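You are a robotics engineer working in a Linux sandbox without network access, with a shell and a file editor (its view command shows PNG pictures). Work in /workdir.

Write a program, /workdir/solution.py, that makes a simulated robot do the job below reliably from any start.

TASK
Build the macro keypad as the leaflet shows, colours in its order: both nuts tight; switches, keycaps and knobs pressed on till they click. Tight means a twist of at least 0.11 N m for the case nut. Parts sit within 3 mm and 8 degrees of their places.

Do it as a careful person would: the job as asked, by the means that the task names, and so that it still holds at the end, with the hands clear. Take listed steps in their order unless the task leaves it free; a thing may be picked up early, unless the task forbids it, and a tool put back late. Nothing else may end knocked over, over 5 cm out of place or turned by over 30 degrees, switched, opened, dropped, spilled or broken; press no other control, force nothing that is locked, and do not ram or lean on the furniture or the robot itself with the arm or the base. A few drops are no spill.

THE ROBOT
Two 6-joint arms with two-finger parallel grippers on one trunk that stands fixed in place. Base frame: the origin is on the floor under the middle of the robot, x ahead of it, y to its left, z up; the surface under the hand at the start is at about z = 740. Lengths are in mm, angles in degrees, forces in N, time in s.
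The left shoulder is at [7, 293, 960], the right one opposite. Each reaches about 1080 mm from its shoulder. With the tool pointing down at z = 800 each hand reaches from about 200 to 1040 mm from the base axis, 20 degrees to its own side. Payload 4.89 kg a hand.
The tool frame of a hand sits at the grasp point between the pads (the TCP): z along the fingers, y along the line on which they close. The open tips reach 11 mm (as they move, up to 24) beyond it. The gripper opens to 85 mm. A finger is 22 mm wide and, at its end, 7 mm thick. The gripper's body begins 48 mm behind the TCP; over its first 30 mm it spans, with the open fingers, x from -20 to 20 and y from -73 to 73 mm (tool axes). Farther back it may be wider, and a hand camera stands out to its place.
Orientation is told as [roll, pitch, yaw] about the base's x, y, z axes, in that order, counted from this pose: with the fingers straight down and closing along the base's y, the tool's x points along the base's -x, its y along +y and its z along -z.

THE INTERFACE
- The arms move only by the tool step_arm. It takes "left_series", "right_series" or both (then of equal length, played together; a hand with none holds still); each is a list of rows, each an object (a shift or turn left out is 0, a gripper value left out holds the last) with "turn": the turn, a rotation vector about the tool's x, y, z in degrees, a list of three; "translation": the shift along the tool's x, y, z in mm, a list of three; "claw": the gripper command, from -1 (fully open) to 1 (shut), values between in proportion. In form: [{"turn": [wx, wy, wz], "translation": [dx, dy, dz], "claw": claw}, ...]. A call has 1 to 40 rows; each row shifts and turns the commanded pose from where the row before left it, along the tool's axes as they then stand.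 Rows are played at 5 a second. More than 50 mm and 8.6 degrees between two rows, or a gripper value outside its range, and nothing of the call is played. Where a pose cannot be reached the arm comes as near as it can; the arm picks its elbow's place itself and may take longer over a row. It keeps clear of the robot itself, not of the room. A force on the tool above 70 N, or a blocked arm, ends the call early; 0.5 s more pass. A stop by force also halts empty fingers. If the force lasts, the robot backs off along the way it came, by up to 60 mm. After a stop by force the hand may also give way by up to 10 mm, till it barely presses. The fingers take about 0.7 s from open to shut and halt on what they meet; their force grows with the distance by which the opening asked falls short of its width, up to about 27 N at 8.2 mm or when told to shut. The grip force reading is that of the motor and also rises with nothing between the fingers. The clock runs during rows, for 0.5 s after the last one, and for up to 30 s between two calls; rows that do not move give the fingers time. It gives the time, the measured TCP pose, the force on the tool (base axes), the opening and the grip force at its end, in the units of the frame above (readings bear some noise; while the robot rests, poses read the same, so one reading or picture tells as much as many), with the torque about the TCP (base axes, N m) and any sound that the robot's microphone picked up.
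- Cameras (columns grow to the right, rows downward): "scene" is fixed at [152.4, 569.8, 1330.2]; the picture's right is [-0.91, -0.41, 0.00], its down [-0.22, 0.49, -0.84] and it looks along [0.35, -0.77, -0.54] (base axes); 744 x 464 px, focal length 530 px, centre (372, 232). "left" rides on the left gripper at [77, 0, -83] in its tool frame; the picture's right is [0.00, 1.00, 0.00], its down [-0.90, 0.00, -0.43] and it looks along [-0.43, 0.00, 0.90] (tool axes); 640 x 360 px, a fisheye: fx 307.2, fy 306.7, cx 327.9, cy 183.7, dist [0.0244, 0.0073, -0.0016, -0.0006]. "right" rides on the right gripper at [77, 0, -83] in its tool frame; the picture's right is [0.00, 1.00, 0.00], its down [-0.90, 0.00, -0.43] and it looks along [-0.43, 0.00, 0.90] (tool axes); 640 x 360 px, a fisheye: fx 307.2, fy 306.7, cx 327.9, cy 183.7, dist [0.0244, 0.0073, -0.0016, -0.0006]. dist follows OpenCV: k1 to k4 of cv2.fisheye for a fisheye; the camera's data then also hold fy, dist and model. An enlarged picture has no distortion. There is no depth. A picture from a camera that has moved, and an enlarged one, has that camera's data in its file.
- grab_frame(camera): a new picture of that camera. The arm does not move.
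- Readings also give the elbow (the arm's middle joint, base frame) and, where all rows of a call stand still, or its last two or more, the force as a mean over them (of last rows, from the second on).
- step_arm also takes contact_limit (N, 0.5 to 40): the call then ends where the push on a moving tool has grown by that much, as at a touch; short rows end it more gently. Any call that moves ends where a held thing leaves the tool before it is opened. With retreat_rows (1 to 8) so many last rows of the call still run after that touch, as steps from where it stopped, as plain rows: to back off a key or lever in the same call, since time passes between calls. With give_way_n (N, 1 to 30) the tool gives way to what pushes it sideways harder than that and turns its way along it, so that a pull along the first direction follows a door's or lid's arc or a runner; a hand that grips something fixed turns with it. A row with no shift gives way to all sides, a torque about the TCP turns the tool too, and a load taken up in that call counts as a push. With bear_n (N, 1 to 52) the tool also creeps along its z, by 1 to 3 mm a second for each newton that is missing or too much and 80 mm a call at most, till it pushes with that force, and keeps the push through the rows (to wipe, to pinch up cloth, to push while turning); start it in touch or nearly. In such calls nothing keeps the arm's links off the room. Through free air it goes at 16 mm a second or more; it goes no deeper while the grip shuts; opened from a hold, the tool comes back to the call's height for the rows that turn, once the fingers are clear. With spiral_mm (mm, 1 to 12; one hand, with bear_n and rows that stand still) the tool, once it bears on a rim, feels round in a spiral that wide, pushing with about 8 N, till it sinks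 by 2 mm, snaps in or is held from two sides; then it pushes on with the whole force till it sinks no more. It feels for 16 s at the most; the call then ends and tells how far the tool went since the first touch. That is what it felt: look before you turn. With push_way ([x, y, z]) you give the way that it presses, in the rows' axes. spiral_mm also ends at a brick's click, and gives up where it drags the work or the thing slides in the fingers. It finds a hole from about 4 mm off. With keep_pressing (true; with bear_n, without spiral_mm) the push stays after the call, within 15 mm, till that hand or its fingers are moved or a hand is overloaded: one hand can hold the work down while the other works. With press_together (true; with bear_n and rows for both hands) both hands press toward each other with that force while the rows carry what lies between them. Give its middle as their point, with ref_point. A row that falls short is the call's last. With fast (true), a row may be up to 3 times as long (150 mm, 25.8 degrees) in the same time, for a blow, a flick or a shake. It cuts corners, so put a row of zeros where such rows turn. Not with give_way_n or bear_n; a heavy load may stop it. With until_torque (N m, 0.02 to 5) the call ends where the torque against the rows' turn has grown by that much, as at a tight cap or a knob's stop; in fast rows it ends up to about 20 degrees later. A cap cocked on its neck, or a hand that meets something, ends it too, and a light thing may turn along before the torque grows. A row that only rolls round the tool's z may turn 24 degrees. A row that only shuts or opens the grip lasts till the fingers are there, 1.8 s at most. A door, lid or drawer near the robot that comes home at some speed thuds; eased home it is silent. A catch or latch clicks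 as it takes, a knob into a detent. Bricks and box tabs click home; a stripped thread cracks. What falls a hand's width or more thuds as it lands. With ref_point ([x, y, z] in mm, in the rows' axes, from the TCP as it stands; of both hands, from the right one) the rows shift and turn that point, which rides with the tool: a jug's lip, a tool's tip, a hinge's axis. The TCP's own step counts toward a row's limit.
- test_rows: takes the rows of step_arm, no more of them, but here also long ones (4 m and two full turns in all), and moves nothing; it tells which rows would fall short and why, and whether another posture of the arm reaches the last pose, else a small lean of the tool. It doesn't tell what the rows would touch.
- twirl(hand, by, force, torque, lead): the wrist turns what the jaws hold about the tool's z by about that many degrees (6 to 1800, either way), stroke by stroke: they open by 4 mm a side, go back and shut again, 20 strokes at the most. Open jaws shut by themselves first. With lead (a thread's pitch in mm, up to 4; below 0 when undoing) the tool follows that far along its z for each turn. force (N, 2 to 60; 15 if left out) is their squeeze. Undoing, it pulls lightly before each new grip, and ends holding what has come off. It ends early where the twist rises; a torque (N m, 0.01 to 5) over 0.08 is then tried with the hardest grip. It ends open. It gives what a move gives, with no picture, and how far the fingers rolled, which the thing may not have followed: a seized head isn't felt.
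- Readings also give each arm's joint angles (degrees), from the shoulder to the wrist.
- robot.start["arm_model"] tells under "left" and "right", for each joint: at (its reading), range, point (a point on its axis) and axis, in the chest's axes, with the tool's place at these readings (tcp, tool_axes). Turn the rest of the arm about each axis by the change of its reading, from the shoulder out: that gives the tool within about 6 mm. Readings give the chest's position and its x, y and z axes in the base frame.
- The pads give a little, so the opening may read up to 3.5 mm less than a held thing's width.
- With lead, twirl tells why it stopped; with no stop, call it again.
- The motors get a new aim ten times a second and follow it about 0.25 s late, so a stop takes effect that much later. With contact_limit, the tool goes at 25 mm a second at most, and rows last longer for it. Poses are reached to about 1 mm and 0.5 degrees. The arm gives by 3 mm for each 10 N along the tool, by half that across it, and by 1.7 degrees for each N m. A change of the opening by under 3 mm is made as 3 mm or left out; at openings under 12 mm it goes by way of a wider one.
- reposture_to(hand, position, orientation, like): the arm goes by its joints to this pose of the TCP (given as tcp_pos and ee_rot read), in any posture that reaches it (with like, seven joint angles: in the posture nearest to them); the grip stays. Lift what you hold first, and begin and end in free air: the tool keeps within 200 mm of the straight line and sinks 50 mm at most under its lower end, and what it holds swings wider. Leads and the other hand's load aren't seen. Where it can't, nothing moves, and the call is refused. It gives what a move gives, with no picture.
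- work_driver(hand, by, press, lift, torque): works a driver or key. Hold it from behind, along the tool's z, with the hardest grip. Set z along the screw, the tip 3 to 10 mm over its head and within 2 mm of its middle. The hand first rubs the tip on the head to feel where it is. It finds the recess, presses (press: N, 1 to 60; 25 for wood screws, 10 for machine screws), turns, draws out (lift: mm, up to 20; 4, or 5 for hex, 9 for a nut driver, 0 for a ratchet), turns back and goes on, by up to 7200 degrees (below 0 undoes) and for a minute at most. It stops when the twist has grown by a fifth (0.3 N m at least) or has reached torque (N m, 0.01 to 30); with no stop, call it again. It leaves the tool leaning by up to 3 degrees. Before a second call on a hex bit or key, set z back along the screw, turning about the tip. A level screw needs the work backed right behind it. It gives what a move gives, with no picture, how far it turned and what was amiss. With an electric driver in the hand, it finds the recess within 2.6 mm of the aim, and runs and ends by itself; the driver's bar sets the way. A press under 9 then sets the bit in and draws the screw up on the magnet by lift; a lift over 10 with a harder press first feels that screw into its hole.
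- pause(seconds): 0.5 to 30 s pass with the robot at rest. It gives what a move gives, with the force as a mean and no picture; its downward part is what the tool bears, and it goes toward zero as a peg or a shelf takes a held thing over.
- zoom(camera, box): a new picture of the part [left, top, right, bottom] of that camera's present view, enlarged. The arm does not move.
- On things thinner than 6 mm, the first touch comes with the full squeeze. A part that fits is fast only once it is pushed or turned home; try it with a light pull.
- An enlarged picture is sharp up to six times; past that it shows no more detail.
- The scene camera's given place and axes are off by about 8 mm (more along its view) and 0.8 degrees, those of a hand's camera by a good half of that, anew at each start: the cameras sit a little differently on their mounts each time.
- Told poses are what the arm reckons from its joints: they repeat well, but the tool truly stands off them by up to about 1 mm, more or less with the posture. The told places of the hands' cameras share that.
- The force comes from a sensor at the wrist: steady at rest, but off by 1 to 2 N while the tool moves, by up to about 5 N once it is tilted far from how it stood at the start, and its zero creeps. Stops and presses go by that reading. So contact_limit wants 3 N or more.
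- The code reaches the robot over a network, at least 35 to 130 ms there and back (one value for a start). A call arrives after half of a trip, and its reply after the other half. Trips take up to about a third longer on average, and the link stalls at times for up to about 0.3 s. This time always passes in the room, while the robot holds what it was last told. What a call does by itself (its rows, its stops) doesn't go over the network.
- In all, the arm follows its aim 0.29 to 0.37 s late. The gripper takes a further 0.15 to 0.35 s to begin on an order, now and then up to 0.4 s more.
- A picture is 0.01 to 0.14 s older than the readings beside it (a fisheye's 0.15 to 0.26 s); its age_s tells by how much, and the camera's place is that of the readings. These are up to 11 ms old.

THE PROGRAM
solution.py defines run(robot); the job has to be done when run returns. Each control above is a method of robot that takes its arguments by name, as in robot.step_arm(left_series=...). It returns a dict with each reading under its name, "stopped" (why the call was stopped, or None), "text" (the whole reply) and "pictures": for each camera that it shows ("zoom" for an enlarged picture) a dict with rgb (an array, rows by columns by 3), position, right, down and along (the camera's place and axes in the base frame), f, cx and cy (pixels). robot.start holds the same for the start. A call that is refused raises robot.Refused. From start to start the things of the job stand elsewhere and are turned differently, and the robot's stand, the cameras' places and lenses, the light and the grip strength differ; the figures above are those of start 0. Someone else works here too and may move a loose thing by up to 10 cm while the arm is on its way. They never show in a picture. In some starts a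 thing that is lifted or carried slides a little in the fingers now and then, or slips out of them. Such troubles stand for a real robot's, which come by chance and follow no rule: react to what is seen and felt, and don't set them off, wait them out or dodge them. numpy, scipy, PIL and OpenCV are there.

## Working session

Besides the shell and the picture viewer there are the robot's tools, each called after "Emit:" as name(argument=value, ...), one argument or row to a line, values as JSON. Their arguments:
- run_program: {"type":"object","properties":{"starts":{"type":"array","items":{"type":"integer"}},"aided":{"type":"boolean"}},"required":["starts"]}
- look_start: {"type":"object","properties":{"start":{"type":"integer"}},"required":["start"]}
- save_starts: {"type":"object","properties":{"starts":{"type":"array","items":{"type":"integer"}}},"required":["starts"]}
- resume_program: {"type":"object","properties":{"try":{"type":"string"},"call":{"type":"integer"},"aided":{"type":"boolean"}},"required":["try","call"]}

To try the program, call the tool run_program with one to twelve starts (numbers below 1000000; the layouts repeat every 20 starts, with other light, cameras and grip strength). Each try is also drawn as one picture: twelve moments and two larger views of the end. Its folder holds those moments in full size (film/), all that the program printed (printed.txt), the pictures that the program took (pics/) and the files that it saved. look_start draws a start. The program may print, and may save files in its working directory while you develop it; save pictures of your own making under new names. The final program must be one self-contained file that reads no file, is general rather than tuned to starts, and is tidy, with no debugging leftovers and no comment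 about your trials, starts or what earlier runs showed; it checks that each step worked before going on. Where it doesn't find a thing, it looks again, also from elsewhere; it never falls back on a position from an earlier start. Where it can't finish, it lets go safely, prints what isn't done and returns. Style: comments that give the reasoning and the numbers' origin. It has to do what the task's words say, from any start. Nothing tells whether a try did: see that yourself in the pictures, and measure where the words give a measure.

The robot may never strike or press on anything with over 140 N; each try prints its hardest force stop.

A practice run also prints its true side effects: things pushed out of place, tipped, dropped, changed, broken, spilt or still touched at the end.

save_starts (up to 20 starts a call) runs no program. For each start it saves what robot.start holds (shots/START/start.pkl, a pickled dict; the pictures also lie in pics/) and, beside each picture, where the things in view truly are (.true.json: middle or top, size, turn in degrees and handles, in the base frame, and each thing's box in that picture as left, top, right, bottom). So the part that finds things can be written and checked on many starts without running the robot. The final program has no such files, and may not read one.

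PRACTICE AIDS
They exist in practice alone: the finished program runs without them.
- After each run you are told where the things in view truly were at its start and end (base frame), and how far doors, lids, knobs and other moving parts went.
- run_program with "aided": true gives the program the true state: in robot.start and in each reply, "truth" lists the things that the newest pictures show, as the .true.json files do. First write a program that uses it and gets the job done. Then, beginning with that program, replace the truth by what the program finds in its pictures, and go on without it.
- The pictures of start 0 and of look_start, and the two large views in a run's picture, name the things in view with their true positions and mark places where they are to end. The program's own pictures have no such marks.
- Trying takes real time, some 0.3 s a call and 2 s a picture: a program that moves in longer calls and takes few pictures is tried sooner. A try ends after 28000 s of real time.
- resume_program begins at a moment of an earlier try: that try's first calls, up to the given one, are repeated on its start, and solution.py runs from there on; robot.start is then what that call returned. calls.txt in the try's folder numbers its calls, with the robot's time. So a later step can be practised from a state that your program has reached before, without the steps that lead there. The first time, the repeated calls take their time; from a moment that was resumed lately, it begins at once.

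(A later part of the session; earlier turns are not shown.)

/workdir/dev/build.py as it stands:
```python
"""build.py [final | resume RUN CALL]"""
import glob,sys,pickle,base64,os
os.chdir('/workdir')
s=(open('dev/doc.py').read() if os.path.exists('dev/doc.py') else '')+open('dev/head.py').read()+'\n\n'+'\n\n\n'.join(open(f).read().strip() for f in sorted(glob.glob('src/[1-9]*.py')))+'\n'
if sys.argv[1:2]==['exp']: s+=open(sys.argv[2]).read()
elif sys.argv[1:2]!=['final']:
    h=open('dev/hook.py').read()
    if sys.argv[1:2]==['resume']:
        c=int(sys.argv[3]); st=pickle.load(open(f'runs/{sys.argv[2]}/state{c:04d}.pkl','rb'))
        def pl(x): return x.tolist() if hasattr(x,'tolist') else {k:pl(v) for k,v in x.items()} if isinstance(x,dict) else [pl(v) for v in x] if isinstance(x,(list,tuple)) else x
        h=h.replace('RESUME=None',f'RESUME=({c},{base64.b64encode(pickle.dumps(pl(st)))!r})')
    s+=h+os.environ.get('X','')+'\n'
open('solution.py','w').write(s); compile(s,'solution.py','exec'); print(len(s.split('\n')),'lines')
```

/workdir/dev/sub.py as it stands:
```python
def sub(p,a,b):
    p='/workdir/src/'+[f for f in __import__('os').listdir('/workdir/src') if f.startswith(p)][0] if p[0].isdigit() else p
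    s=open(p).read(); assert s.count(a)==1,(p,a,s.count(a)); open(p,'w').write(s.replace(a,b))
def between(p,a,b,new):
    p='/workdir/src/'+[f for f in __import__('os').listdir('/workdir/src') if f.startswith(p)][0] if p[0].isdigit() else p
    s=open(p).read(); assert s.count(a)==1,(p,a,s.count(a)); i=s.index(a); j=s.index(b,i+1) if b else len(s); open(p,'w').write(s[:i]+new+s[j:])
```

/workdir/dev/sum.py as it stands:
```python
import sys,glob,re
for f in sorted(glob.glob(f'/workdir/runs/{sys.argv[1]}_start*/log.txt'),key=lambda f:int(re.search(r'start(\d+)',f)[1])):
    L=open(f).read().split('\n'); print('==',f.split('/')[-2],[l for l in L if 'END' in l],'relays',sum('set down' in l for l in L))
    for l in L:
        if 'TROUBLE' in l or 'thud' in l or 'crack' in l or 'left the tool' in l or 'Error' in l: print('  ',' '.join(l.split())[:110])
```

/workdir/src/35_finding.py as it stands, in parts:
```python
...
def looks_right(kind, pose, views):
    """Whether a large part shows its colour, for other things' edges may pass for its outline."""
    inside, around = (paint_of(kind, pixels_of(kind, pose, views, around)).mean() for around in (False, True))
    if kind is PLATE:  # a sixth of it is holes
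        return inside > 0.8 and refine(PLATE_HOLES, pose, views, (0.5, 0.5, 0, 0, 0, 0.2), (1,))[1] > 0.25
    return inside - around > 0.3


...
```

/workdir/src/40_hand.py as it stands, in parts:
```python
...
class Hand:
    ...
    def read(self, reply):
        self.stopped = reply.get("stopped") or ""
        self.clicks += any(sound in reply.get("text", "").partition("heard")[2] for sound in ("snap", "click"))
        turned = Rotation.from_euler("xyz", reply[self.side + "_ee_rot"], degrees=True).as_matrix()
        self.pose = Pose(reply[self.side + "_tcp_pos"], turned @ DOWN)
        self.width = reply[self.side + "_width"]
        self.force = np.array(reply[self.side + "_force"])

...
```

```bash
cd /workdir; cat src/70_job.py dev/hook.py dev/head.py; cat /tmp/t7.py
```

```text
# ---------------------------------------------------------------------------------------------
# The job.
# ---------------------------------------------------------------------------------------------

ATTEMPTS = 6  # for each part
NUT_TORQUE = 0.16  # N m: half as much again as the 0.11 asked for, for the sensor's error
CLICK_FORCES = (22, 33, 40)  # N: push fits take 6 to 30
# A part that sticks on its rim is tried again at these shifts, about as large as its play.
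SEARCH = [(0, 0)] + [turn(Z * way)[:2, 0] * r for r in (0.9, 1.8) for way in range(0, 360, 60)]


def steps(colours):
    """The leaflet's steps: each part's name, and its seat in the case's frame."""
    return ([(name, (*at, POCKET_Z)) for name, at in POCKETS.items()]
            + [("board", (0, 0, BOARD_Z)), ("plate", (0, 0, PLATE_Z))]
            + [("nut", (*at, PLATE_TOP)) for at in STUDS]
            + [("switch", (*at, PLATE_Z)) for at in KEYS]
            + [(f"{colour} cap", (*at, PLATE_Z + 14.5)) for colour, at in zip(colours, KEYS)]
            + [("knob", (*at, PLATE_Z + 9.3)) for at in SHAFTS])


class Builder(Handler):
    def __init__(self, robot):
        super().__init__(robot)
        self.steps = steps(CAP_HUES)  # until the leaflet is read

    def build(self):
        self.get_ready()
        self.survey()
        self.steps = steps(self.read_leaflet())
        for name, place in self.steps[len(self.bench.built):]:
            for attempt in range(1, ATTEMPTS + 1):
                try:
                    if attempt > 1:
                        self.empty_hands()
                        self.survey(attempt - 1)
                    self.build_in(name, Pose(place))
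                    break
                except Trouble as trouble:
                    print(f"{name}, attempt {attempt}: {trouble}")
                    if attempt == ATTEMPTS:
                        raise

    def build_in(self, name, seat):
        """Brings a part to its seat; first uncovers it or sets it right if need be."""
        bench = self.bench
        for _ in range(7):
            thing, grasp = self.choose(name, seat)
            grasp = grasp or self.plan_relay(thing) or self.plan_look(thing)
            self.approach(thing, grasp)
            if str(thing) == name and self.has_gone_in(thing, seat):
                return self.finish_off(thing, grasp.hand, seat)
            grasp = self.plan_direct(thing, seat)[0] if str(thing) == name else None
            if grasp:
                self.pick(thing, grasp)
                return self.put_in(grasp, seat)
            if not bench.lying_on(thing):
                self.relay(thing)
        raise Trouble(f"the {name} couldn't be brought into a good hold")

    def choose(self, name, seat):
        """The thing to take next, which may be one that is in the way, and a direct grasp if it has one."""
        bench = self.bench
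        if bench.uncovered:
            self.survey()
        found = ([thing for thing in bench.things if bench.over_keypad(thing.middle)]
                 or [thing for thing in bench.things if str(thing) == name]
                 or [thing for thing in bench.things if thing.kind is BOARD and thing.pose.p[2] > MAT_Z + 4])
        if not found:  # nor does the board lie on something that may be this part
            raise Trouble(f"no {name} is to be seen")
        plans = [(self.plan_direct(thing, seat) if str(thing) == name else (None, np.inf), thing) for thing in found]
        (grasp, _), thing = min(plans, key=lambda plan: plan[0][1])
        return next(((other, None) for other in bench.lying_on(thing)), (thing, grasp))

    def has_gone_in(self, thing, seat):
        """Whether a part that was let go or lost already sits in its seat, if not yet home."""
        place = (self.bench.keypad.pose * seat).inverse() * thing.pose
        slack = FITTINGS[thing.kind].stop if thing.kind in SMALL else 0
        return np.hypot(*place.p[:2]) < 3 and place.p[2] < slack + 2.5 and place.tilt < 8

    def finish_off(self, thing, hand, seat):
        """Tightens or presses home a part that was found in its seat."""
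        seat = min((seat * like for like in likenesses(thing.kind)),
                   key=lambda place: abs(wrap((self.bench.keypad.pose * place).yaw - thing.pose.yaw)))
        if thing.kind is NUT:
            grasp = self.plan_direct(thing, seat)[0]
            if grasp is None:
                raise Trouble("there is no room to turn the nut")
            hand = grasp.hand
            self.reach_for(thing, grasp)
            self.tighten(hand)
            hand.move(hand.aim.back(HOVER), step=20)
        self.bench.things.remove(thing)
        self.make_fast(hand, thing, seat, hand.clicks)

    def find_keypad(self, views, seat):
        """Case and mat are loose, so the keypad is measured anew around each seat."""
        keypad = self.bench.keypad
        pose, quality = fit_keypad(self.bench.face, keypad.pose, views, keypad.pose(seat.p))
        if quality < 0.4:
            raise Trouble("the keypad isn't where it was")
        keypad.pose = pose

    def check_hold(self, hand):
        """Measures how the part sits in the fingers now."""
        kind, expected = hand.thing.kind, hand.pose * hand.hold
        views = self.views_of(hand, kind, expected)
        for view in views:
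            view.blockers.pop()  # the part itself
        # The fingers fix the part along y. A small part's tilt is only good to 2 degrees in one view.
        small = kind in SMALL
        firm, slid = (refine(kind, expected, views, (3, 0.5, z, 1, 3, 1) if small else (3, 1, z, 3, 5, 3),
                             (4, 3, 2, 1.2, 0.7, 0.5), hand.pose.R) for z in (0, 3))
        pose, quality = slid if slid[1] > firm[1] + 0.04 else firm  # one view tells little of depth
        shift = pose(kind.middle) - expected(kind.middle)
        tilt = angle(pose.R[:, 2], expected.R[:, 2])
        hand.hold = hand.pose.inverse() * (expected.shifted(shift) if small and tilt < 4 else pose)
        if quality < 0.4 or np.linalg.norm(shift) > (4.5 if small else 8) or tilt > (5 if small else 8):
            raise Trouble(f"the {hand.thing} has slid in the fingers")

    def find_shaft(self, views, seat):
        """A knob's seat: the board has play, so a shaft stands up to 0.8 mm off its hole in the plate."""
        keypad = self.bench.keypad.pose
        starts = [keypad * Pose([*(seat.p[:2] + shift), 0]) for shift in SEARCH[:7]]
        pose, quality = max((refine(SHAFT, start, views, (1, 1, 0, 0, 0, 0), (1, 0.7, 0.5)) for start in starts),
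                            key=lambda fit: fit[1])
        return Pose([*keypad.inverse()(pose.p)[:2], seat.p[2]], seat.R) if quality > 0.5 else seat

    def lower_into(self, hand, seat):
        """Lowers what is held onto a seat, and feels around it till the part goes in."""
        kind, fitting = hand.thing.kind, FITTINGS[hand.thing.kind]

        def tool(height, shift):
            return self.bench.keypad.pose * seat.shifted([*shift, height]) * hand.hold.inverse()

        lowest = fitting.stop - 1.5 * (kind in SMALL)
        inside = fitting.stop + min(2.4, (fitting.rim - fitting.stop) / 2)
        for shift in SEARCH:
            hand.move(tool(fitting.rim + 4, shift), step=20)
            goal = tool(lowest, shift)
            hand.feel_to(goal, 2)
            if kind in SMALL and lowest + hand.way_to(goal) > inside:
                hand.press(9)  # enough for a chamfer to draw the arm aside; at 12 N a knob slides in the fingers
            if lowest + hand.way_to(goal) < inside:
                return
            hand.move(hand.aim.back(fitting.rim + 4 - lowest - hand.way_to(goal)))
        raise Trouble(f"the {hand.thing} doesn't go in")

    def put_in(self, grasp, seat):
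        bench, hand, thing = self.bench, grasp.hand, grasp.hand.thing
        kind, fitting = thing.kind, FITTINGS[thing.kind]
        seat = self.plan_seat(kind, grasp, seat)[0]
        if seat is None:
            raise Trouble(f"there is no room to bring the {thing} to its seat")

        def tool(aside, height):
            return bench.keypad.pose * seat.shifted([aside, 0, height]) * hand.hold.inverse()

        # A large part would hide the case, so it waits on the side away from the camera.
        aside = 0 if kind in SMALL else 60 if tool(0, 0).R[0, 0] < 0.5 else -60
        self.travel(hand, tool(aside, max(fitting.rim, SHAFT_TOP - seat.p[2]) + 30 + 5 * (kind in SMALL)))
        views = self.views_of(hand, kind, bench.keypad.pose * seat, 150)
        self.find_keypad(views, seat)
        self.check_hold(hand)
        if aside:  # it crosses the rim just above the pins, so that it would not fall far
            low = SHAFT_TOP + 7 - seat.p[2]
            hand.follow(hand.way(hand.aim, tool(aside, low)) + hand.way(tool(aside, low), tool(0, low), 30))
        clicks = hand.clicks
        self.lower_into(hand, self.find_shaft(views, seat) if kind is KNOB else seat)
        if kind is NUT:
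            self.tighten(hand)
        else:
            if kind in (SWITCH, CAP) and hand.clicks == clicks:  # a knob would slide in the fingers first
                hand.press(CLICK_FORCES[0])
            hand.let_go(3.5)
        hand.move(hand.aim.back(HOVER), step=20)
        self.make_fast(hand, thing, seat, clicks)

    def make_fast(self, hand, thing, seat, clicks):
        """Presses on a part that was let go unless it has clicked, and checks that it is home."""
        if thing.kind in (SWITCH, CAP, KNOB) and hand.clicks == clicks:
            self.check_seated(hand, thing, seat, FITTINGS[thing.kind].stop + 2)
            if not self.press_home(hand, thing.kind, seat):
                print(f"No click was heard from the {thing}.")
        self.check_seated(hand, thing, seat, 2.2)
        self.bench.add_built(thing, seat)

    def press_home(self, hand, kind, seat):
        """Presses on a part's top with the shut fingers; tells whether it clicked."""
        top = seat.p + Z * (kind.points[:, 2].max() + tip_depth(0))
        # Closed along the row of keys, the fingertips are narrower than the key pitch.
        tools = [self.bench.keypad.pose * Pose(top, turn(Z * yaw) @ DOWN) for yaw in (0, 180)]
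        tool = cheapest([(0, tool) for tool in tools], lambda tool: self.risk(hand, tool, 0))[0]
        if tool is None:
            raise Trouble(f"there is no room to press on the {kind.name}")
        clicks = hand.clicks
        self.travel(hand, tool.back(HOVER), 0)
        hand.move(tool.back(10), step=20)
        hand.feel_to(tool.back(-1), 2)
        for force in CLICK_FORCES:
            if hand.clicks == clicks:
                hand.press(force)
        hand.move(tool.back(HOVER - 15), step=20)
        hand.set_width(40)
        return hand.clicks > clicks

    def tighten(self, hand):
        """Screws the nut down its stud, 6 turns of 1 mm, till the twist has risen as asked."""
        hand.thing = None
        for _ in range(5):  # a call lasts a minute at most, which is about two and a half turns
            hand.read(hand.call("twirl", hand=hand.side, by=1800, force=15, torque=NUT_TORQUE, lead=1))
            hand.aim = hand.pose
            if "rose" in hand.stopped:
                return
        raise Trouble("the nut doesn't get tight")

    def seat_error(self, hand, kind, seat):
        """Looks at a seat: how far from it the part lies (infinite if it isn't seen there)."""
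        keypad = self.bench.keypad
        views = self.views_of(hand, kind, keypad.pose * seat, 110 if kind.radius < 100 else None)
        if kind.radius < 100:
            self.find_keypad([view.behind(kind, keypad.pose * seat) for view in views], seat)
        expected = keypad.pose * seat
        pose, quality = refine(kind, expected, [view.behind(keypad.kind, keypad.pose) for view in views],
                               (0.5, 0.5, 3, 2, 2, 2), (3, 2, 1.2, 0.7, 0.5))
        there = quality > 0.35 and (kind in SMALL or looks_right(kind, pose, views))
        return np.linalg.norm(pose(kind.middle) - expected(kind.middle)) if there else np.inf

    def check_seated(self, hand, thing, seat, tolerance):
        """Looks at the part that was let go, in doubt also from straight above."""
        if self.seat_error(hand, thing.kind, seat) > tolerance:
            self.travel(hand, self.raised(hand, hand.aim * Pose((-55, 0, -15)), TRAVEL_Z))
            if self.seat_error(hand, thing.kind, seat) > tolerance + 0.8:
                raise Trouble(f"the {thing} isn't home")

    def empty_hands(self):
        """Backs out of any touch, and sets down what is held."""
        for hand in self.hands:
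            if hand.aim.p[2] < TRAVEL_Z - 20:
                hand.move(hand.aim.back(25), step=15)
            if hand.thing:
                grasp = Grasp(hand, hand.hold.inverse(), hand.width)
                self.set_down(hand, self.plan_setting_down(hand.thing, grasp, hand.pose.p))

    def withdraw(self):
        """Ends with the hands empty and clear, as far as they can be moved."""
        for step in [self.empty_hands] + [functools.partial(self.park, hand) for hand in self.hands]:
            try:
                step()
            except Trouble as trouble:
                print(trouble)


def run(robot):
    builder = Builder(robot)
    try:
        builder.build()
    except Trouble as trouble:
        left = [name for name, _ in builder.steps[len(builder.bench.built):]]
        print(f"Stopped because {trouble}. Not built in: {', '.join(left)}.")
    builder.withdraw()


# ======== development hook (not part of the final program) ========
import pickle, time, traceback
np.set_printoptions(suppress=True,precision=2,linewidth=200)
Pose.__repr__=lambda s:f'{s.p.round(1)} y{s.yaw:.1f} t{s.tilt:.1f}'
EV=[]; NOW=[0.,0]; LOGF=open('log.txt','w'); NV=[0]
def say(*a): print(f'{NOW[0]:6.0f} c{NOW[1]}',*a,file=LOGF,flush=True)
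class Spy:
    def __init__(s,r): s.r=r; s.start=r.start; s.Refused=r.Refused; s.prev=None
    def __getattr__(s,n):
        def f(**k):
            o=getattr(s.r,n)(**k); NOW[0]=o.get('time_s',NOW[0]); NOW[1]+=1; s.last=o
            if n=='zoom' and s.prev=='step_arm' and 32<NOW[1]<200 and SETTLE:
                pp=s.r.pause(seconds=0.6); o2=s.r.zoom(**k); NOW[1]+=2
                a,b=(x['pictures']['zoom']['rgb'].mean(2)[100:400,170:470].astype(np.float32) for x in (o,o2))
                say('   settle',np.round(cv2.phaseCorrelate(cv2.GaussianBlur(a,(0,0),1.5),cv2.GaussianBlur(b,(0,0),1.5),cv2.createHanningWindow((300,300),cv2.CV_32F))[0],1),np.array(pp[k['camera']+'_tcp_pos'])-s.moved[k['camera']+'_tcp_pos'],round(o['pictures']['zoom']['f'])); o=o2
            s.prev=n
            if n=='step_arm': s.moved=o
            snd=[l for l in o['text'].split('\n') if 'heard' in l]
            if snd or (o['stopped'] and 'contact_limit' not in k) or n=='twirl': say('   !',n,o['stopped'],*snd,o.get('fingers rolled',''))
            return o
        return f
def wrap_(cls,name,after=None,before=None):
    f=getattr(cls,name)
    def g(s,*a,**k):
        b=before(s,*a,**k) if before else None
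        r=f(s,*a,**k)
        if after: after(s,r,b,*a,**k)
        return r
    setattr(cls,name,g)
def _z(s,v,b,*a):
    v.id=NOW[1]; v.meta=dict(id=NOW[1],f=v.f,centre=v.centre,camera=(v.camera.p,v.camera.R),side=s.side,width=s.width,tool=(s.pose.p,s.pose.R),hand=s)
wrap_(Hand,'zoom',_z)
def pk(p): return (p.p,p.R)
def tk(t): return (t.kind.name,t.colour,pk(t.pose))
def vk(v):
    m=dict(v.meta); m['white']=m.pop('hand').white; m['blockers']=[(getattr(s,'name','fingers'),pk(p)) for s,p in v.blockers]; return m
B_=[None]
def event(tag,views,**k):
    b=B_[0].bench
    EV.append(dict(tag=tag,views=[vk(v) for v in views],built=[tk(t) for t in b.built],things=[tk(t) for t in b.things],keypad=pk(b.keypad.pose),mat=b.mat and pk(b.mat),leaflet=b.leaflet and pk(b.leaflet),**k))
    pickle.dump(EV,open('events.pkl','wb'))
_refine=refine; _fs=fit_small; _fl=fit_large
def refine(shape,pose,views,freedom=FLAT,reaches=(2,1.2,.7,.5),axes=np.eye(3)):
    import sys; who=sys._getframe(1).f_code.co_name
    if who=='<genexpr>': who=sys._getframe(2).f_code.co_name
    r=_refine(shape,pose,views,freedom,reaches,axes)
    if who in('check_hold','seat_error','final_check'):
        d=r[0](shape.middle)-pose(shape.middle)
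        say('  ',who,shape.name,f'q{r[1]:.2f}','d',d@axes,'rot',turn_vector(r[0].R@pose.R.T)@axes,*([r[0]] if who=='find_keypad' else []))
        event(who,views,kind=shape.name,start=pk(pose),result=pk(r[0]),quality=r[1],freedom=freedom,reaches=reaches,axes=axes)
    return r
def fit_small(kind,views,spot,floors,closely=False):
    t=time.time(); r=_fs(kind,views,spot,floors,closely)
    if closely:
        say('   fit',kind.name,r[0],f's{r[1]:.2f}','d',r[0](kind.middle)-spot,f'{time.time()-t:.1f}s'); event('fit_small',views,kind=kind.name,spot=spot,floors=floors,result=pk(r[0]),quality=r[1])
    return r
def fit_large(kind,pose,views,floors):
    r=_fl(kind,pose,views,floors); say('   fit',kind.name,r[0],f'q{r[1]:.2f}','d',r[0].p-pose.p); event('fit_large',views,kind=kind.name,start=pk(pose),floors=floors,result=pk(r[0]),quality=r[1]); return r
_fk=fit_keypad
def fit_keypad(shape,pose,views,near):
    r=_fk(shape,pose,views,near); loc=pose.inverse()(near)
    say('   keypad',f'q{r[1]:.2f}','d',(r[0](loc)-near)[:2],r[0]); event('find_keypad',views,kind='face',start=pk(pose),near=near,result=pk(r[0]),quality=r[1]); return r
def _rb(s,views,middle): event('survey',views,middle=middle)
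def _ra(s,r,b,views,middle):
    import collections
    say('survey',s.keypad.pose,dict(collections.Counter(str(t).split()[0][:3] for t in s.things)))
    im=(255*np.clip(s.map.rgb/255.,0,1)**.8).astype(np.uint8); im[np.abs(s.clutter)<1.1]=(255,0,255)
    for t in s.things+[s.keypad,Thing(MAT,s.mat),Thing(LEAFLET,s.leaflet)]:
        for u in s.map.project(t.kind.edges(t.pose,s.map)[0]): cv2.circle(im,tuple(np.round(np.clip(u,-9999,9999)).astype(int)),0,(0,255,255),-1)
        if t.kind in SMALL: cv2.putText(im,f'{str(t)[:3]}{t.pose.tilt:.0f}',tuple(int(a) for a in s.map.project(t.middle)+[12,0]),0,.5,(255,255,0))
    cv2.imwrite(f'map{NOW[1]:04d}.jpg',im[:,:,::-1])
wrap_(Bench,'read',_ra,_rb)
wrap_(Mover,'read_leaflet',lambda s,r,b:say('leaflet',r))
wrap_(Hand,'calibrate',lambda s,r,b:say('calibrate',s.side,round(r,2),(MOUNT.inverse()*s.mount).p,s.white))
wrap_(Hand,'feel_to',lambda s,r,b,goal,step:say('   feel left',round(r,1),'F',s.force,'off',s.pose.inverse()(goal.p)[:2],'stop' if s.stopped else '',*(['at',(B_[0].bench.keypad.pose.inverse()*s.pose*s.hold).p,s.side[0],round((s.pose*Pose(R=DOWN)).yaw)] if s.thing else [])))
wrap_(Hand,'press',lambda s,r,b,f:say('   press',f,'sank',round(b-s.pose.p[2],1),'F',s.force),lambda s,f:s.pose.p[2])
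wrap_(Handler,'pick',lambda s,r,b,t,g:say('   picked w',g.hand.width),lambda s,t,g:say('  pick',t,g.hand.side,t.pose*g.tool*Pose(R=DOWN),'w',round(g.width,1),'gap',g.gap,'risk',round(s.risk(g.hand,t.pose*g.tool,g.width+2*g.gap),1)))
wrap_(Handler,'set_down',None,lambda s,h,t:say('  set down',h.thing,t*h.hold,'tool',t*Pose(R=DOWN)))
def _state(s):
    b=s.bench
    return dict(built=[tk(t) for t in b.built],keypad=pk(b.keypad.pose),hands=[(pk(h.mount),h.white) for h in s.hands])
wrap_(Builder,'finish_off',None,lambda s,t,h,seat:say('FINISH OFF',t))
wrap_(Builder,'build_in',None,lambda s,n,seat:(say('TAKE',n),pickle.dump(_state(s),open(f'state{NOW[1]:04d}.pkl','wb'))))
_ti=Trouble.__init__
def _t(s,*a): say('TROUBLE',*a); _ti(s,*a)
Trouble.__init__=_t
_bi=Builder.__init__
def _b(s,r): _bi(s,r); B_[0]=s
Builder.__init__=_b
DROPS={}
STOP=None
RNG=[None]
def _drop(s,r,b,hand):
    th=hand.thing; k=th.kind; key=k.name
    if not DROPS.get(key): return
    if RNG[0] is None: RNG[0]=np.random.default_rng(int(abs(s.robot.start['right_tcp_pos'][0]*1000+hand.white[0]*1e6)))
    g=RNG[0]; DROPS[key]-=1; kp=s.bench.keypad.pose; cur=kp.inverse()*hand.aim*hand.hold
    if k in SMALL: p=cur.p+[g.normal(0,14),g.normal(0,14),0]*np.array(g.random()<.7); yaw=0
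    else:
        high=g.random()<.35
        p=np.r_[g.uniform(-45,45),cur.p[1]+(g.uniform(-40,40) if high else 0),cur.p[2] if high else SHAFT_TOP+7]; yaw=g.normal(0,15)*high
    hand.move(kp*Pose(p,turn(Z*yaw)@cur.R)*hand.hold.inverse()); say('DROP',th,p,round(yaw))
    hand.thing=None; hand.set_width(min(85,hand.width+16)); raise Trouble('test drop')
wrap_(Builder,'check_hold',_drop)
_steps=steps
def steps(c): return _steps(c)[:STOP]
wrap_(Builder,'find_shaft',lambda s,r,b,v,seat:say('   shaft',(r.p-seat.p)[:2]))
SETTLE=False
RESUME=None
if RESUME:
    import base64; ST=pickle.loads(base64.b64decode(RESUME[1])); NOW[1]=RESUME[0]
    KINDS={k.name:k for k in (WEIGHT,BATTERY,BOARD,PLATE)+SMALL}
    def _gr(s):
        for h,(m,w) in zip(s.hands,ST['hands']): h.mount,h.white=Pose(*m),np.array(w)
        s.bench.keypad.pose=Pose(*ST['keypad'])
        for n,c,p in ST['built']: s.bench.add_built(Thing(KINDS[n],None,c),Pose(*p))
    Builder.get_ready=_gr
_run=run
def run(robot):
    t=time.time(); robot.start.setdefault('chest position',[0,0,960])
    try: _run(Spy(robot))
    except Exception: say(traceback.format_exc()); print('CRASH',traceback.format_exc()[-200:])
    finally: say('END built',len(B_[0].bench.built),'real',round(time.time()-t)); print('built',len(B_[0].bench.built),'sim',NOW[0])
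import copy
import functools
import itertools
from typing import NamedTuple

import cv2
import numpy as np
from scipy.optimize import least_squares, linear_sum_assignment
from scipy.spatial import ConvexHull
from scipy.spatial.transform import Rotation
exec(open('/workdir/dev/ev.py').read())
import collections
for a in sys.argv[1:]:
  run,_,ids=a.partition(':'); run=run.replace('_','_start') if 'start' not in run else run
  for e in events(run):
    if e['tag']!='survey' or (ids and str(e['views'][-1]['id']) not in ids.split(',')): continue
    V=views(e); B=bench(e); t=time.time(); L=[]
    fp=B.find_part
    def f(kind,fv,vs,*a):
        if len(V)==12: fv=vs
        t=time.time(); r=fp(kind,fv,vs,*a); L.append(f'{kind.name[:3]} {r[1]:.2f} {r[0].pose} {time.time()-t:.0f}s'); return r
    B.find_part=f
    B.read(V,e['middle']); n=20-len(B.built)
    print(run[2:],e['views'][-1]['id'],'built',len(B.built),'found',len(B.things),'/',n,'strays',[str(t_) for t_ in B.things if B.over_keypad(t_.middle)],B.keypad.pose,round(time.time()-t),'\n   '+' | '.join(L),flush=True)
```

```bash
cd /workdir; export OMP_NUM_THREADS=1 OPENBLAS_NUM_THREADS=1; python - <<'E'
exec(open('dev/sub.py').read())
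sub('35','return inside > 0.8 and','return inside > 0.5 and')
sub('35','return inside - around > 0.3','return inside - around > 0.25')
E
ls runs | tail -8; python dev/sum.py 026 2>&1 | head -40; (timeout 500 python /tmp/t7.py 026_4 &  timeout 500 python /tmp/t7.py 026_16; wait) 2>&1 | cut -c1-330
```

```text
025_start5
025_start7
026_start1
026_start12
026_start16
026_start4
026_start7
026_start9
== 026_start1 ['  1132 c497 END built 20 real 1677'] relays 3
   833 c334 TROUBLE the yellow cap isn't where it was
== 026_start4 ['   535 c263 END built 3 real 917'] relays 1
   108 c62 ! step_arm stopped in row 11 (left hand): the held thing left the tool; the commanded pose is now the 
   108 c62 TROUBLE the battery left the fingers
   306 c170 ! step_arm stopped in row 4 (right hand): the held thing left the tool; the commanded pose is now the
   306 c170 TROUBLE the plate left the fingers
   322 c189 TROUBLE no plate is to be seen
   368 c207 TROUBLE no plate is to be seen
   408 c225 TROUBLE no plate is to be seen
   453 c243 TROUBLE no plate is to be seen
   498 c261 TROUBLE no plate is to be seen
== 026_start7 ['  1086 c473 END built 20 real 1699'] relays 3
== 026_start9 ['  2024 c971 END built 19 real 2899'] relays 10
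   73 c42 TROUBLE the fingers touched something on their way to the weight
   133 c70 TROUBLE the fingers touched something on their way to the weight
   192 c98 TROUBLE the fingers touched something on their way to the weight
   915 c340 TROUBLE no switch is to be seen
   1367 c600 TROUBLE the knob doesn't go in
   1533 c699 TROUBLE the knob doesn't go in
   1666 c775 TROUBLE the knob doesn't go in
   1696 c800 TROUBLE no knob is to be seen
   1835 c869 TROUBLE the knob doesn't go in
   1865 c894 TROUBLE no knob is to be seen
   2005 c963 TROUBLE the knob doesn't go in
== 026_start12 ['  1486 c708 END built 20 real 2165'] relays 7
   755 c264 ! step_arm stopped in row 7 (right hand): the held thing left the tool; the commanded pose is now the
   755 c264 TROUBLE the switch left the fingers
   1224 c546 TROUBLE the knob doesn't go in
   1344 c622 TROUBLE the knob doesn't go in
== 026_start16 ['  1604 c667 END built 10 real 2232'] relays 7
   208 c108 ! step_arm stopped in row 19 (left hand): the held thing left the tool; the commanded pose is now the
   208 c108 TROUBLE the battery left the fingers
   320 c183 ! step_arm stopped in row 3 (right hand): the held thing left the tool; the commanded pose is now the
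   320 c183 TROUBLE the plate left the fingers
   375 c209 TROUBLE there is no room to take the plate
   638 c270 ! step_arm stopped in row 3 (right hand): the held thing left the tool; the commanded pose is now the
   638 c270 TROUBLE the nut left the fingers
   731 c310 TROUBLE the nut isn't where it was
   1258 c490 ! step_arm stopped in row 19 (right hand): the held thing left the tool; the commanded pose is now t
6_start16 32 built 0 found 18 / 20 strays [] [ 708.9 -146.2  748.2] y0.1 t0.0 40 
   boa 0.55 [802.3  65.1 757.7] y0.6 t2.4 7s | pla 0.49 [ 880.4 -146.3  748.2] y0.1 t0.0 7s | bat 0.23 [652.3 237.4 740.2] y131.1 t0.0 2s | bat 0.00 [ 708.5 -194.4  762.2] y0.1 t0.0 2s | wei 0.00 [ 920.7 -314.4  748.2] y178.9 t0.0 3s | wei 0.00 [704.  -33.2 762.2] y86.6 t0.0 2s
6_start4 32 built 0 found 19 / 20 strays [] [608.8  52.9 748.2] y-0.1 t0.0 45 
   boa 0.52 [755.6  70.3 755.8] y8.3 t13.3 7s | pla 0.00 [822.7  54.1 748.2] y179.9 t0.0 8s | pla 0.00 [546.4  53.7 762.2] y179.9 t0.0 6s | bat 0.68 [782.8 348.8 748.2] y150.8 t0.0 2s | wei 0.58 [655.5 228.3 748.2] y158.1 t0.0 4s
6_start16 81 built 0 found 19 / 20 strays [] [ 708.8 -146.1  748.2] y0.1 t0.0 30 
   boa 0.55 [527.5 167.  740.2] y0.2 t0.0 4s | pla 0.50 [ 880.3 -146.5  748.2] y0.1 t0.0 7s | bat 0.51 [807.1 160.8 748.2] y161.7 t0.0 2s | wei 0.58 [796.5  21.  748.2] y88.6 t0.0 3s
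6_start4 81 built 1 found 18 / 19 strays [] [608.3  53.1 748.2] y-0.2 t0.0 38 
   boa 0.53 [755.8  70.7 755. ] y8.3 t11.9 7s | pla 0.33 [815.6  56.8 740.2] y-0.0 t0.0 7s | pla 0.00 [550.3  39.3 762.2] y-177.0 t0.0 6s | bat 0.70 [659.  200.5 748.2] y133.6 t0.0 3s
6_start16 127 built 1 found 19 / 19 strays ['battery'] [ 708.9 -146.3  748.2] y-0.1 t0.0 32 
   boa 0.58 [526.6 167.1 740.2] y0.3 t0.0 5s | pla 0.48 [ 879.8 -146.1  748.2] y-0.2 t0.0 7s | bat 0.16 [794.  262.9 753.4] y-127.4 t23.7 3s | bat 0.52 [ 706.6 -104.   768.5] y43.5 t0.0 2s
6_start4 153 built 3 found 17 / 17 strays [] [608.4  52.7 748.2] y-0.2 t0.0 24 
   pla 0.60 [779.2  53.2 748.2] y-0.2 t0.0 8s
6_start16 202 built 3 found 17 / 17 strays [] [ 708.8 -146.3  748.2] y-0.1 t0.0 31 
   pla 0.00 [ 639.8 -190.   748.2] y179.4 t0.0 9s | pla 0.38 [ 755.8 -146.5  760.8] y-2.4 t26.1 6s
6_start4 189 built 3 found 17 / 17 strays ['plate'] [608.2  52.9 748.2] y-0.2 t0.0 31 
   pla 0.00 [539.   57.3 748.2] y179.9 t0.0 8s | pla 0.49 [635.   53.2 771.7] y0.3 t30.4 8s
6_start16 228 built 3 found 17 / 17 strays [] [ 709.  -146.6  748.2] y-0.0 t0.0 30 
   pla 0.00 [ 641.7 -162.4  748.2] y-180.0 t0.0 8s | pla 0.55 [ 755.9 -146.3  760.9] y-2.4 t26.2 6s
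6_start4 207 built 3 found 17 / 17 strays ['plate'] [608.7  52.8 748.2] y-0.0 t0.0 31 
   pla 0.00 [541.3  49.2 748.2] y-0.0 t0.0 8s | pla 0.55 [635.6  53.5 770.8] y0.5 t30.2 8s
6_start16 290 built 5 found 15 / 15 strays [] [ 707.6 -145.5  748.2] y0.3 t0.0 16 
   
6_start16 330 built 5 found 15 / 15 strays [] [ 707.8 -145.7  748.2] y0.5 t0.0 16 
   
6_start4 225 built 3 found 17 / 17 strays ['plate'] [608.5  52.4 748.2] y-0.0 t0.0 30 
   pla 0.00 [540.3  48.3 748.2] y-180.0 t0.0 7s | pla 0.54 [635.2  53.2 771.1] y0.7 t29.9 8s
6_start16 509 built 10 found 10 / 10 strays [] [ 706.9 -145.2  748.2] y-0.2 t0.0 22 
   
6_start4 243 built 3 found 17 / 17 strays ['plate'] [608.2  52.3 748.2] y-0.2 t0.0 34 
   pla 0.00 [541.1  55.9 748.2] y0.0 t0.0 7s | pla 0.36 [637.6  47.8 756.5] y0.4 t28.6 10s
6_start16 544 built 10 found 10 / 10 strays [] [ 760.2 -145.5  748.2] y0.1 t0.0 21 
   
6_start16 579 built 10 found 9 / 10 strays [] [ 759.5 -138.8  748.2] y0.1 t0.0 17 
   
6_start4 261 built 3 found 16 / 17 strays ['plate'] [608.2  52.9 748.2] y-0.2 t0.0 29 
   pla 0.00 [540.9  58.3 748.2] y179.9 t0.0 7s | pla 0.60 [635.   53.1 772.4] y0.5 t30.3 8s
6_start16 614 built 10 found 10 / 10 strays [] [ 759.7 -139.2  748.2] y-0.2 t0.0 24 
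   
6_start16 659 built 10 found 10 / 10 strays [] [ 758.9 -138.1  748.2] y-0.0 t0.0 18 
   
```

```bash
cd /workdir; X='DROPS.update(plate=3); STOP=4; ATTEMPTS=12' python dev/build.py; tail -3 solution.py; cat dev/sum.py; cat dev/ev.py
```

```text
2011 lines
    except Exception: say(traceback.format_exc()); print('CRASH',traceback.format_exc()[-200:])
    finally: say('END built',len(B_[0].bench.built),'real',round(time.time()-t)); print('built',len(B_[0].bench.built),'sim',NOW[0])
DROPS.update(plate=3); STOP=4; ATTEMPTS=12
import sys,glob,re
for f in sorted(glob.glob(f'/workdir/runs/{sys.argv[1]}_start*/log.txt'),key=lambda f:int(re.search(r'start(\d+)',f)[1])):
    L=open(f).read().split('\n'); print('==',f.split('/')[-2],[l for l in L if 'END' in l],'relays',sum('set down' in l for l in L))
    for l in L:
        if 'TROUBLE' in l or 'thud' in l or 'crack' in l or 'left the tool' in l or 'Error' in l: print('  ',' '.join(l.split())[:110])
exec(open('/workdir/dev/lib.py').read())
KINDS={k.name:k for k in (WEIGHT,BATTERY,BOARD,PLATE,CASE,LEAFLET)+SMALL}
def events(run): 
    E=pickle.load(open(f'runs/{run}/events.pkl','rb'))
    for e in E: e['run']=run
    return E
def thing(t): return Thing(KINDS[t[0]],Pose(*t[2]),t[1])
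def bench(e):
    B=Bench(); B.keypad.pose=Pose(*e['keypad']); B.built=[thing(t) for t in e['built']]; B.things=[thing(t) for t in e['things']]
    bb,B.built=B.built,[]
    if bb: B.built=bb[:-1]; B.add_built(bb[-1],bb[-1].pose)
    if e['mat']: B.mat=Pose(*e['mat']); B.leaflet=Pose(*e['leaflet'])
    return B
@functools.lru_cache(None)
def picmap(run):
    ids=[int(l.split()[0]) for l in open(f'runs/{run}/calls.txt') if l.split()[-1]=='zoom']
    fs=sorted(glob.glob(f'runs/{run}/pics/*_zoom.png'),key=lambda f:int(f.split('/')[-1].split('_')[0]))
    return dict(zip(ids[::-1],fs[::-1]))
def views(e,B=None):
    V=[]
    for m in e['views']:
        rgb=cv2.imread(picmap(e['run'])[m['id']])[:,:,::-1]
        bl=[(fingers(round(m['width'])) if n=='fingers' else KINDS.get(n) or (B or bench(e)).keypad.kind,Pose(*p)) for n,p in m['blockers']]
        v=View(np.float32(rgb/m['white']),m['f'],m['centre'],Pose(*m['camera']),bl); v.tool=Pose(*m['tool']); V.append(v)
    return V
def shape_of(e): return KINDS.get(e['kind']) or bench(e).face
def overlay(v,sh,pose,size=400,text='',start=None):
    im=u8(v.rgb,.7); k=size/640; im=cv2.resize(im,(size,size),interpolation=cv2.INTER_AREA)
    for p,col in ((start,(255,0,255)),(pose,(0,255,255))):
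        if p is None: continue
        P=sh.edges(p,v)[0]
        for u in (v.project(P[v.shows(P)])+.5)*k-.5: cv2.circle(im,tuple(np.round(u).astype(int)),0,col,-1)
    return label(im,text)
def show(E,size=400,cols=4,start=False):
    T=[]
    for e in E:
        for v in views(e): T.append(overlay(v,shape_of(e),Pose(*e['result']),size,f"{e['run'][4:]} c{e['views'][0]['id']} {e['tag']} {e['quality']:.2f}",Pose(*e['start']) if start and 'start' in e else None))
    grid(T,cols)
if __name__=='__main__' and sys.argv[0].endswith('ev.py'):
    E=[]
    for a in sys.argv[2:]:
        run,ids=a.split(':'); run=run.replace('_','_start') if 'start' not in run else run; lo=[list(map(int,x.split('-'))) for x in ids.split(',')]
        E+=[e for e in events(run) if 'result' in e and any(r[0]<=e['views'][-1]['id']<=r[-1] for r in lo)]
    sz=int(sys.argv[1]); show(E,sz,max(1,1600//sz))
```

Emit:
run_program(
  starts=[3,6],
)

```text
start 3: the program ran to its end; ended at 1134 s after 557 calls; force stops 0; side effects: mp key red on the floor; picture: runs/027_start3/film.png
truly, at the start (base frame, mm): brass weight middle [785.0, -10.0, 753.0], turned 176.0 degrees; battery pack middle [870.0, 227.0, 753.0], turned -111.0 degrees; circuit board middle [801.0, -47.0, 769.0], turned -90.0 degrees; switch plate middle [879.0, -47.0, 752.0], turned -90.0 degrees; case nut middle [874.0, -201.0, 756.0], turned -33.0 degrees; case nut middle [880.0, -363.0, 756.0], turned -99.0 degrees; keypad switch middle [711.0, 267.0, 757.0], turned 130.0 degrees; keypad switch middle [681.0, 117.0, 757.0], turned -10.0 degrees; keypad switch middle [715.0, 117.0, 757.0], turned 141.0 degrees; keypad switch middle [625.0, 244.0, 757.0], turned -26.0 degrees; keypad switch middle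 [585.0, 124.0, 749.0], turned 51.0 degrees; keypad switch middle [625.0, 175.0, 757.0], turned 151.0 degrees; red blank keycap middle [619.0, -109.0, 754.0], turned -23.0 degrees; orange blank keycap middle [466.0, -267.0, 746.0], turned -131.0 degrees; yellow blank keycap middle [651.0, -175.0, 754.0], turned 130.0 degrees; green blank keycap middle [625.0, -343.0, 754.0], turned -127.0 degrees
truly, at the end (base frame, mm): brass weight middle [708.0, -2.0, 758.0], turned -90.0 degrees; battery pack middle [708.0, -92.0, 758.0], turned -90.0 degrees; circuit board middle [707.0, -47.0, 774.0], turned -90.0 degrees; switch plate middle [553.0, -47.0, 744.0], turned 90.0 degrees; case nut middle [874.0, -201.0, 756.0], turned -33.0 degrees; case nut middle [880.0, -363.0, 756.0], turned -99.0 degrees; keypad switch middle [711.0, 267.0, 757.0], turned 130.0 degrees; keypad switch middle [681.0, 117.0, 757.0], turned -10.0 degrees; keypad switch middle [715.0, 117.0, 757.0], turned 141.0 degrees; keypad switch middle [625.0, 244.0, 757.0], turned -26.0 degrees; keypad switch middle [585.0, 124.0, 749.0], turned 51.0 degrees; keypad switch middle [625.0, 175.0, 757.0], turned 151.0 degrees; red blank keycap middle [-399.0, 87.0, 6.0], turned 12.0 degrees; orange blank keycap middle [466.0, -267.0, 746.0], turned -131.0 degrees; yellow blank keycap middle [651.0, -177.0, 754.0], turned 129.0 degrees; green blank keycap middle [625.0, -343.0, 754.0], turned -127.0 degrees
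board, attempt 1: the fingers closed to 0 mm at the board
plate, attempt 1: test drop
plate, attempt 2: test drop
plate, attempt 3: test drop
plate, attempt 4: no plate is to be seen
plate, attempt 5: no plate is to be seen
plate, attempt 6: no plate is to be seen
plate, attempt 7: no plate is to be seen
plate, attempt 8: no plate is to be seen
plate, attempt 9: the plate doesn't go in
plate, attempt 10: no plate is to be seen
plate, attempt 11: no plate is to be seen
plate, attempt 12: no plate is to be seen
Stopped because no plate is to be seen. Not built in: plate.
built 3 sim 1134.4

start 6: the program ran to its end; ended at 795 s after 420 calls; force stops 0; side effects: none; picture: runs/027_start6/film.png
truly, at the start (base frame, mm): brass weight middle [648.0, -28.0, 753.0], turned 155.0 degrees; battery pack middle [678.0, 187.0, 753.0], turned -175.0 degrees; circuit board middle [666.0, 114.0, 769.0], turned -107.0 degrees; switch plate middle [729.0, -47.0, 752.0], turned -90.0 degrees; case nut middle [715.0, -269.0, 756.0], turned 116.0 degrees; case nut middle [769.0, -302.0, 748.0], turned -18.0 degrees; keypad switch middle [557.0, 110.0, 757.0], turned -149.0 degrees; keypad switch middle [448.0, 255.0, 749.0], turned 154.0 degrees; keypad switch middle [547.0, 262.0, 757.0], turned 128.0 degrees; keypad switch middle [386.0, 36.0, 749.0], turned -68.0 degrees; keypad switch middle [490.0, 205.0, 757.0], turned -93.0 degrees; keypad switch middle [578.0, 243.0, 757.0], turned -92.0 degrees; red blank keycap middle [334.0, -170.0, 746.0], turned -5.0 degrees; orange blank keycap middle [397.0, -296.0, 746.0], turned 79.0 degrees; yellow blank keycap middle [570.0, -297.0, 754.0], turned -105.0 degrees; green blank keycap middle [457.0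, -242.0, 750.0], turned -50.0 degrees
truly, at the end (base frame, mm): brass weight middle [558.0, -1.0, 758.0], turned 90.0 degrees; battery pack middle [558.0, -92.0, 758.0], turned -90.0 degrees; circuit board middle [558.0, -47.0, 774.0], turned -90.0 degrees; switch plate middle [558.0, -47.0, 769.0], turned -90.0 degrees; case nut middle [715.0, -269.0, 756.0], turned 116.0 degrees; case nut middle [769.0, -302.0, 748.0], turned -18.0 degrees; keypad switch middle [557.0, 110.0, 757.0], turned -149.0 degrees; keypad switch middle [448.0, 255.0, 749.0], turned 154.0 degrees; keypad switch middle [547.0, 262.0, 757.0], turned 128.0 degrees; keypad switch middle [386.0, 36.0, 749.0], turned -68.0 degrees; keypad switch middle [490.0, 205.0, 757.0], turned -93.0 degrees; keypad switch middle [578.0, 243.0, 757.0], turned -92.0 degrees; red blank keycap middle [334.0, -170.0, 746.0], turned -5.0 degrees; orange blank keycap middle [397.0, -296.0, 746.0], turned 79.0 degrees; yellow blank keycap middle [570.0, -297.0, 754.0], turned -105.0 degrees; green blank keycap middle [456.0, -242.0, 750.0], turned -50.0 degrees
plate, attempt 1: test drop
plate, attempt 2: test drop
plate, attempt 3: the fingers touched something on their way to the plate
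plate, attempt 4: the fingers touched something on their way to the plate
plate, attempt 5: test drop
built 4 sim 795.4
```

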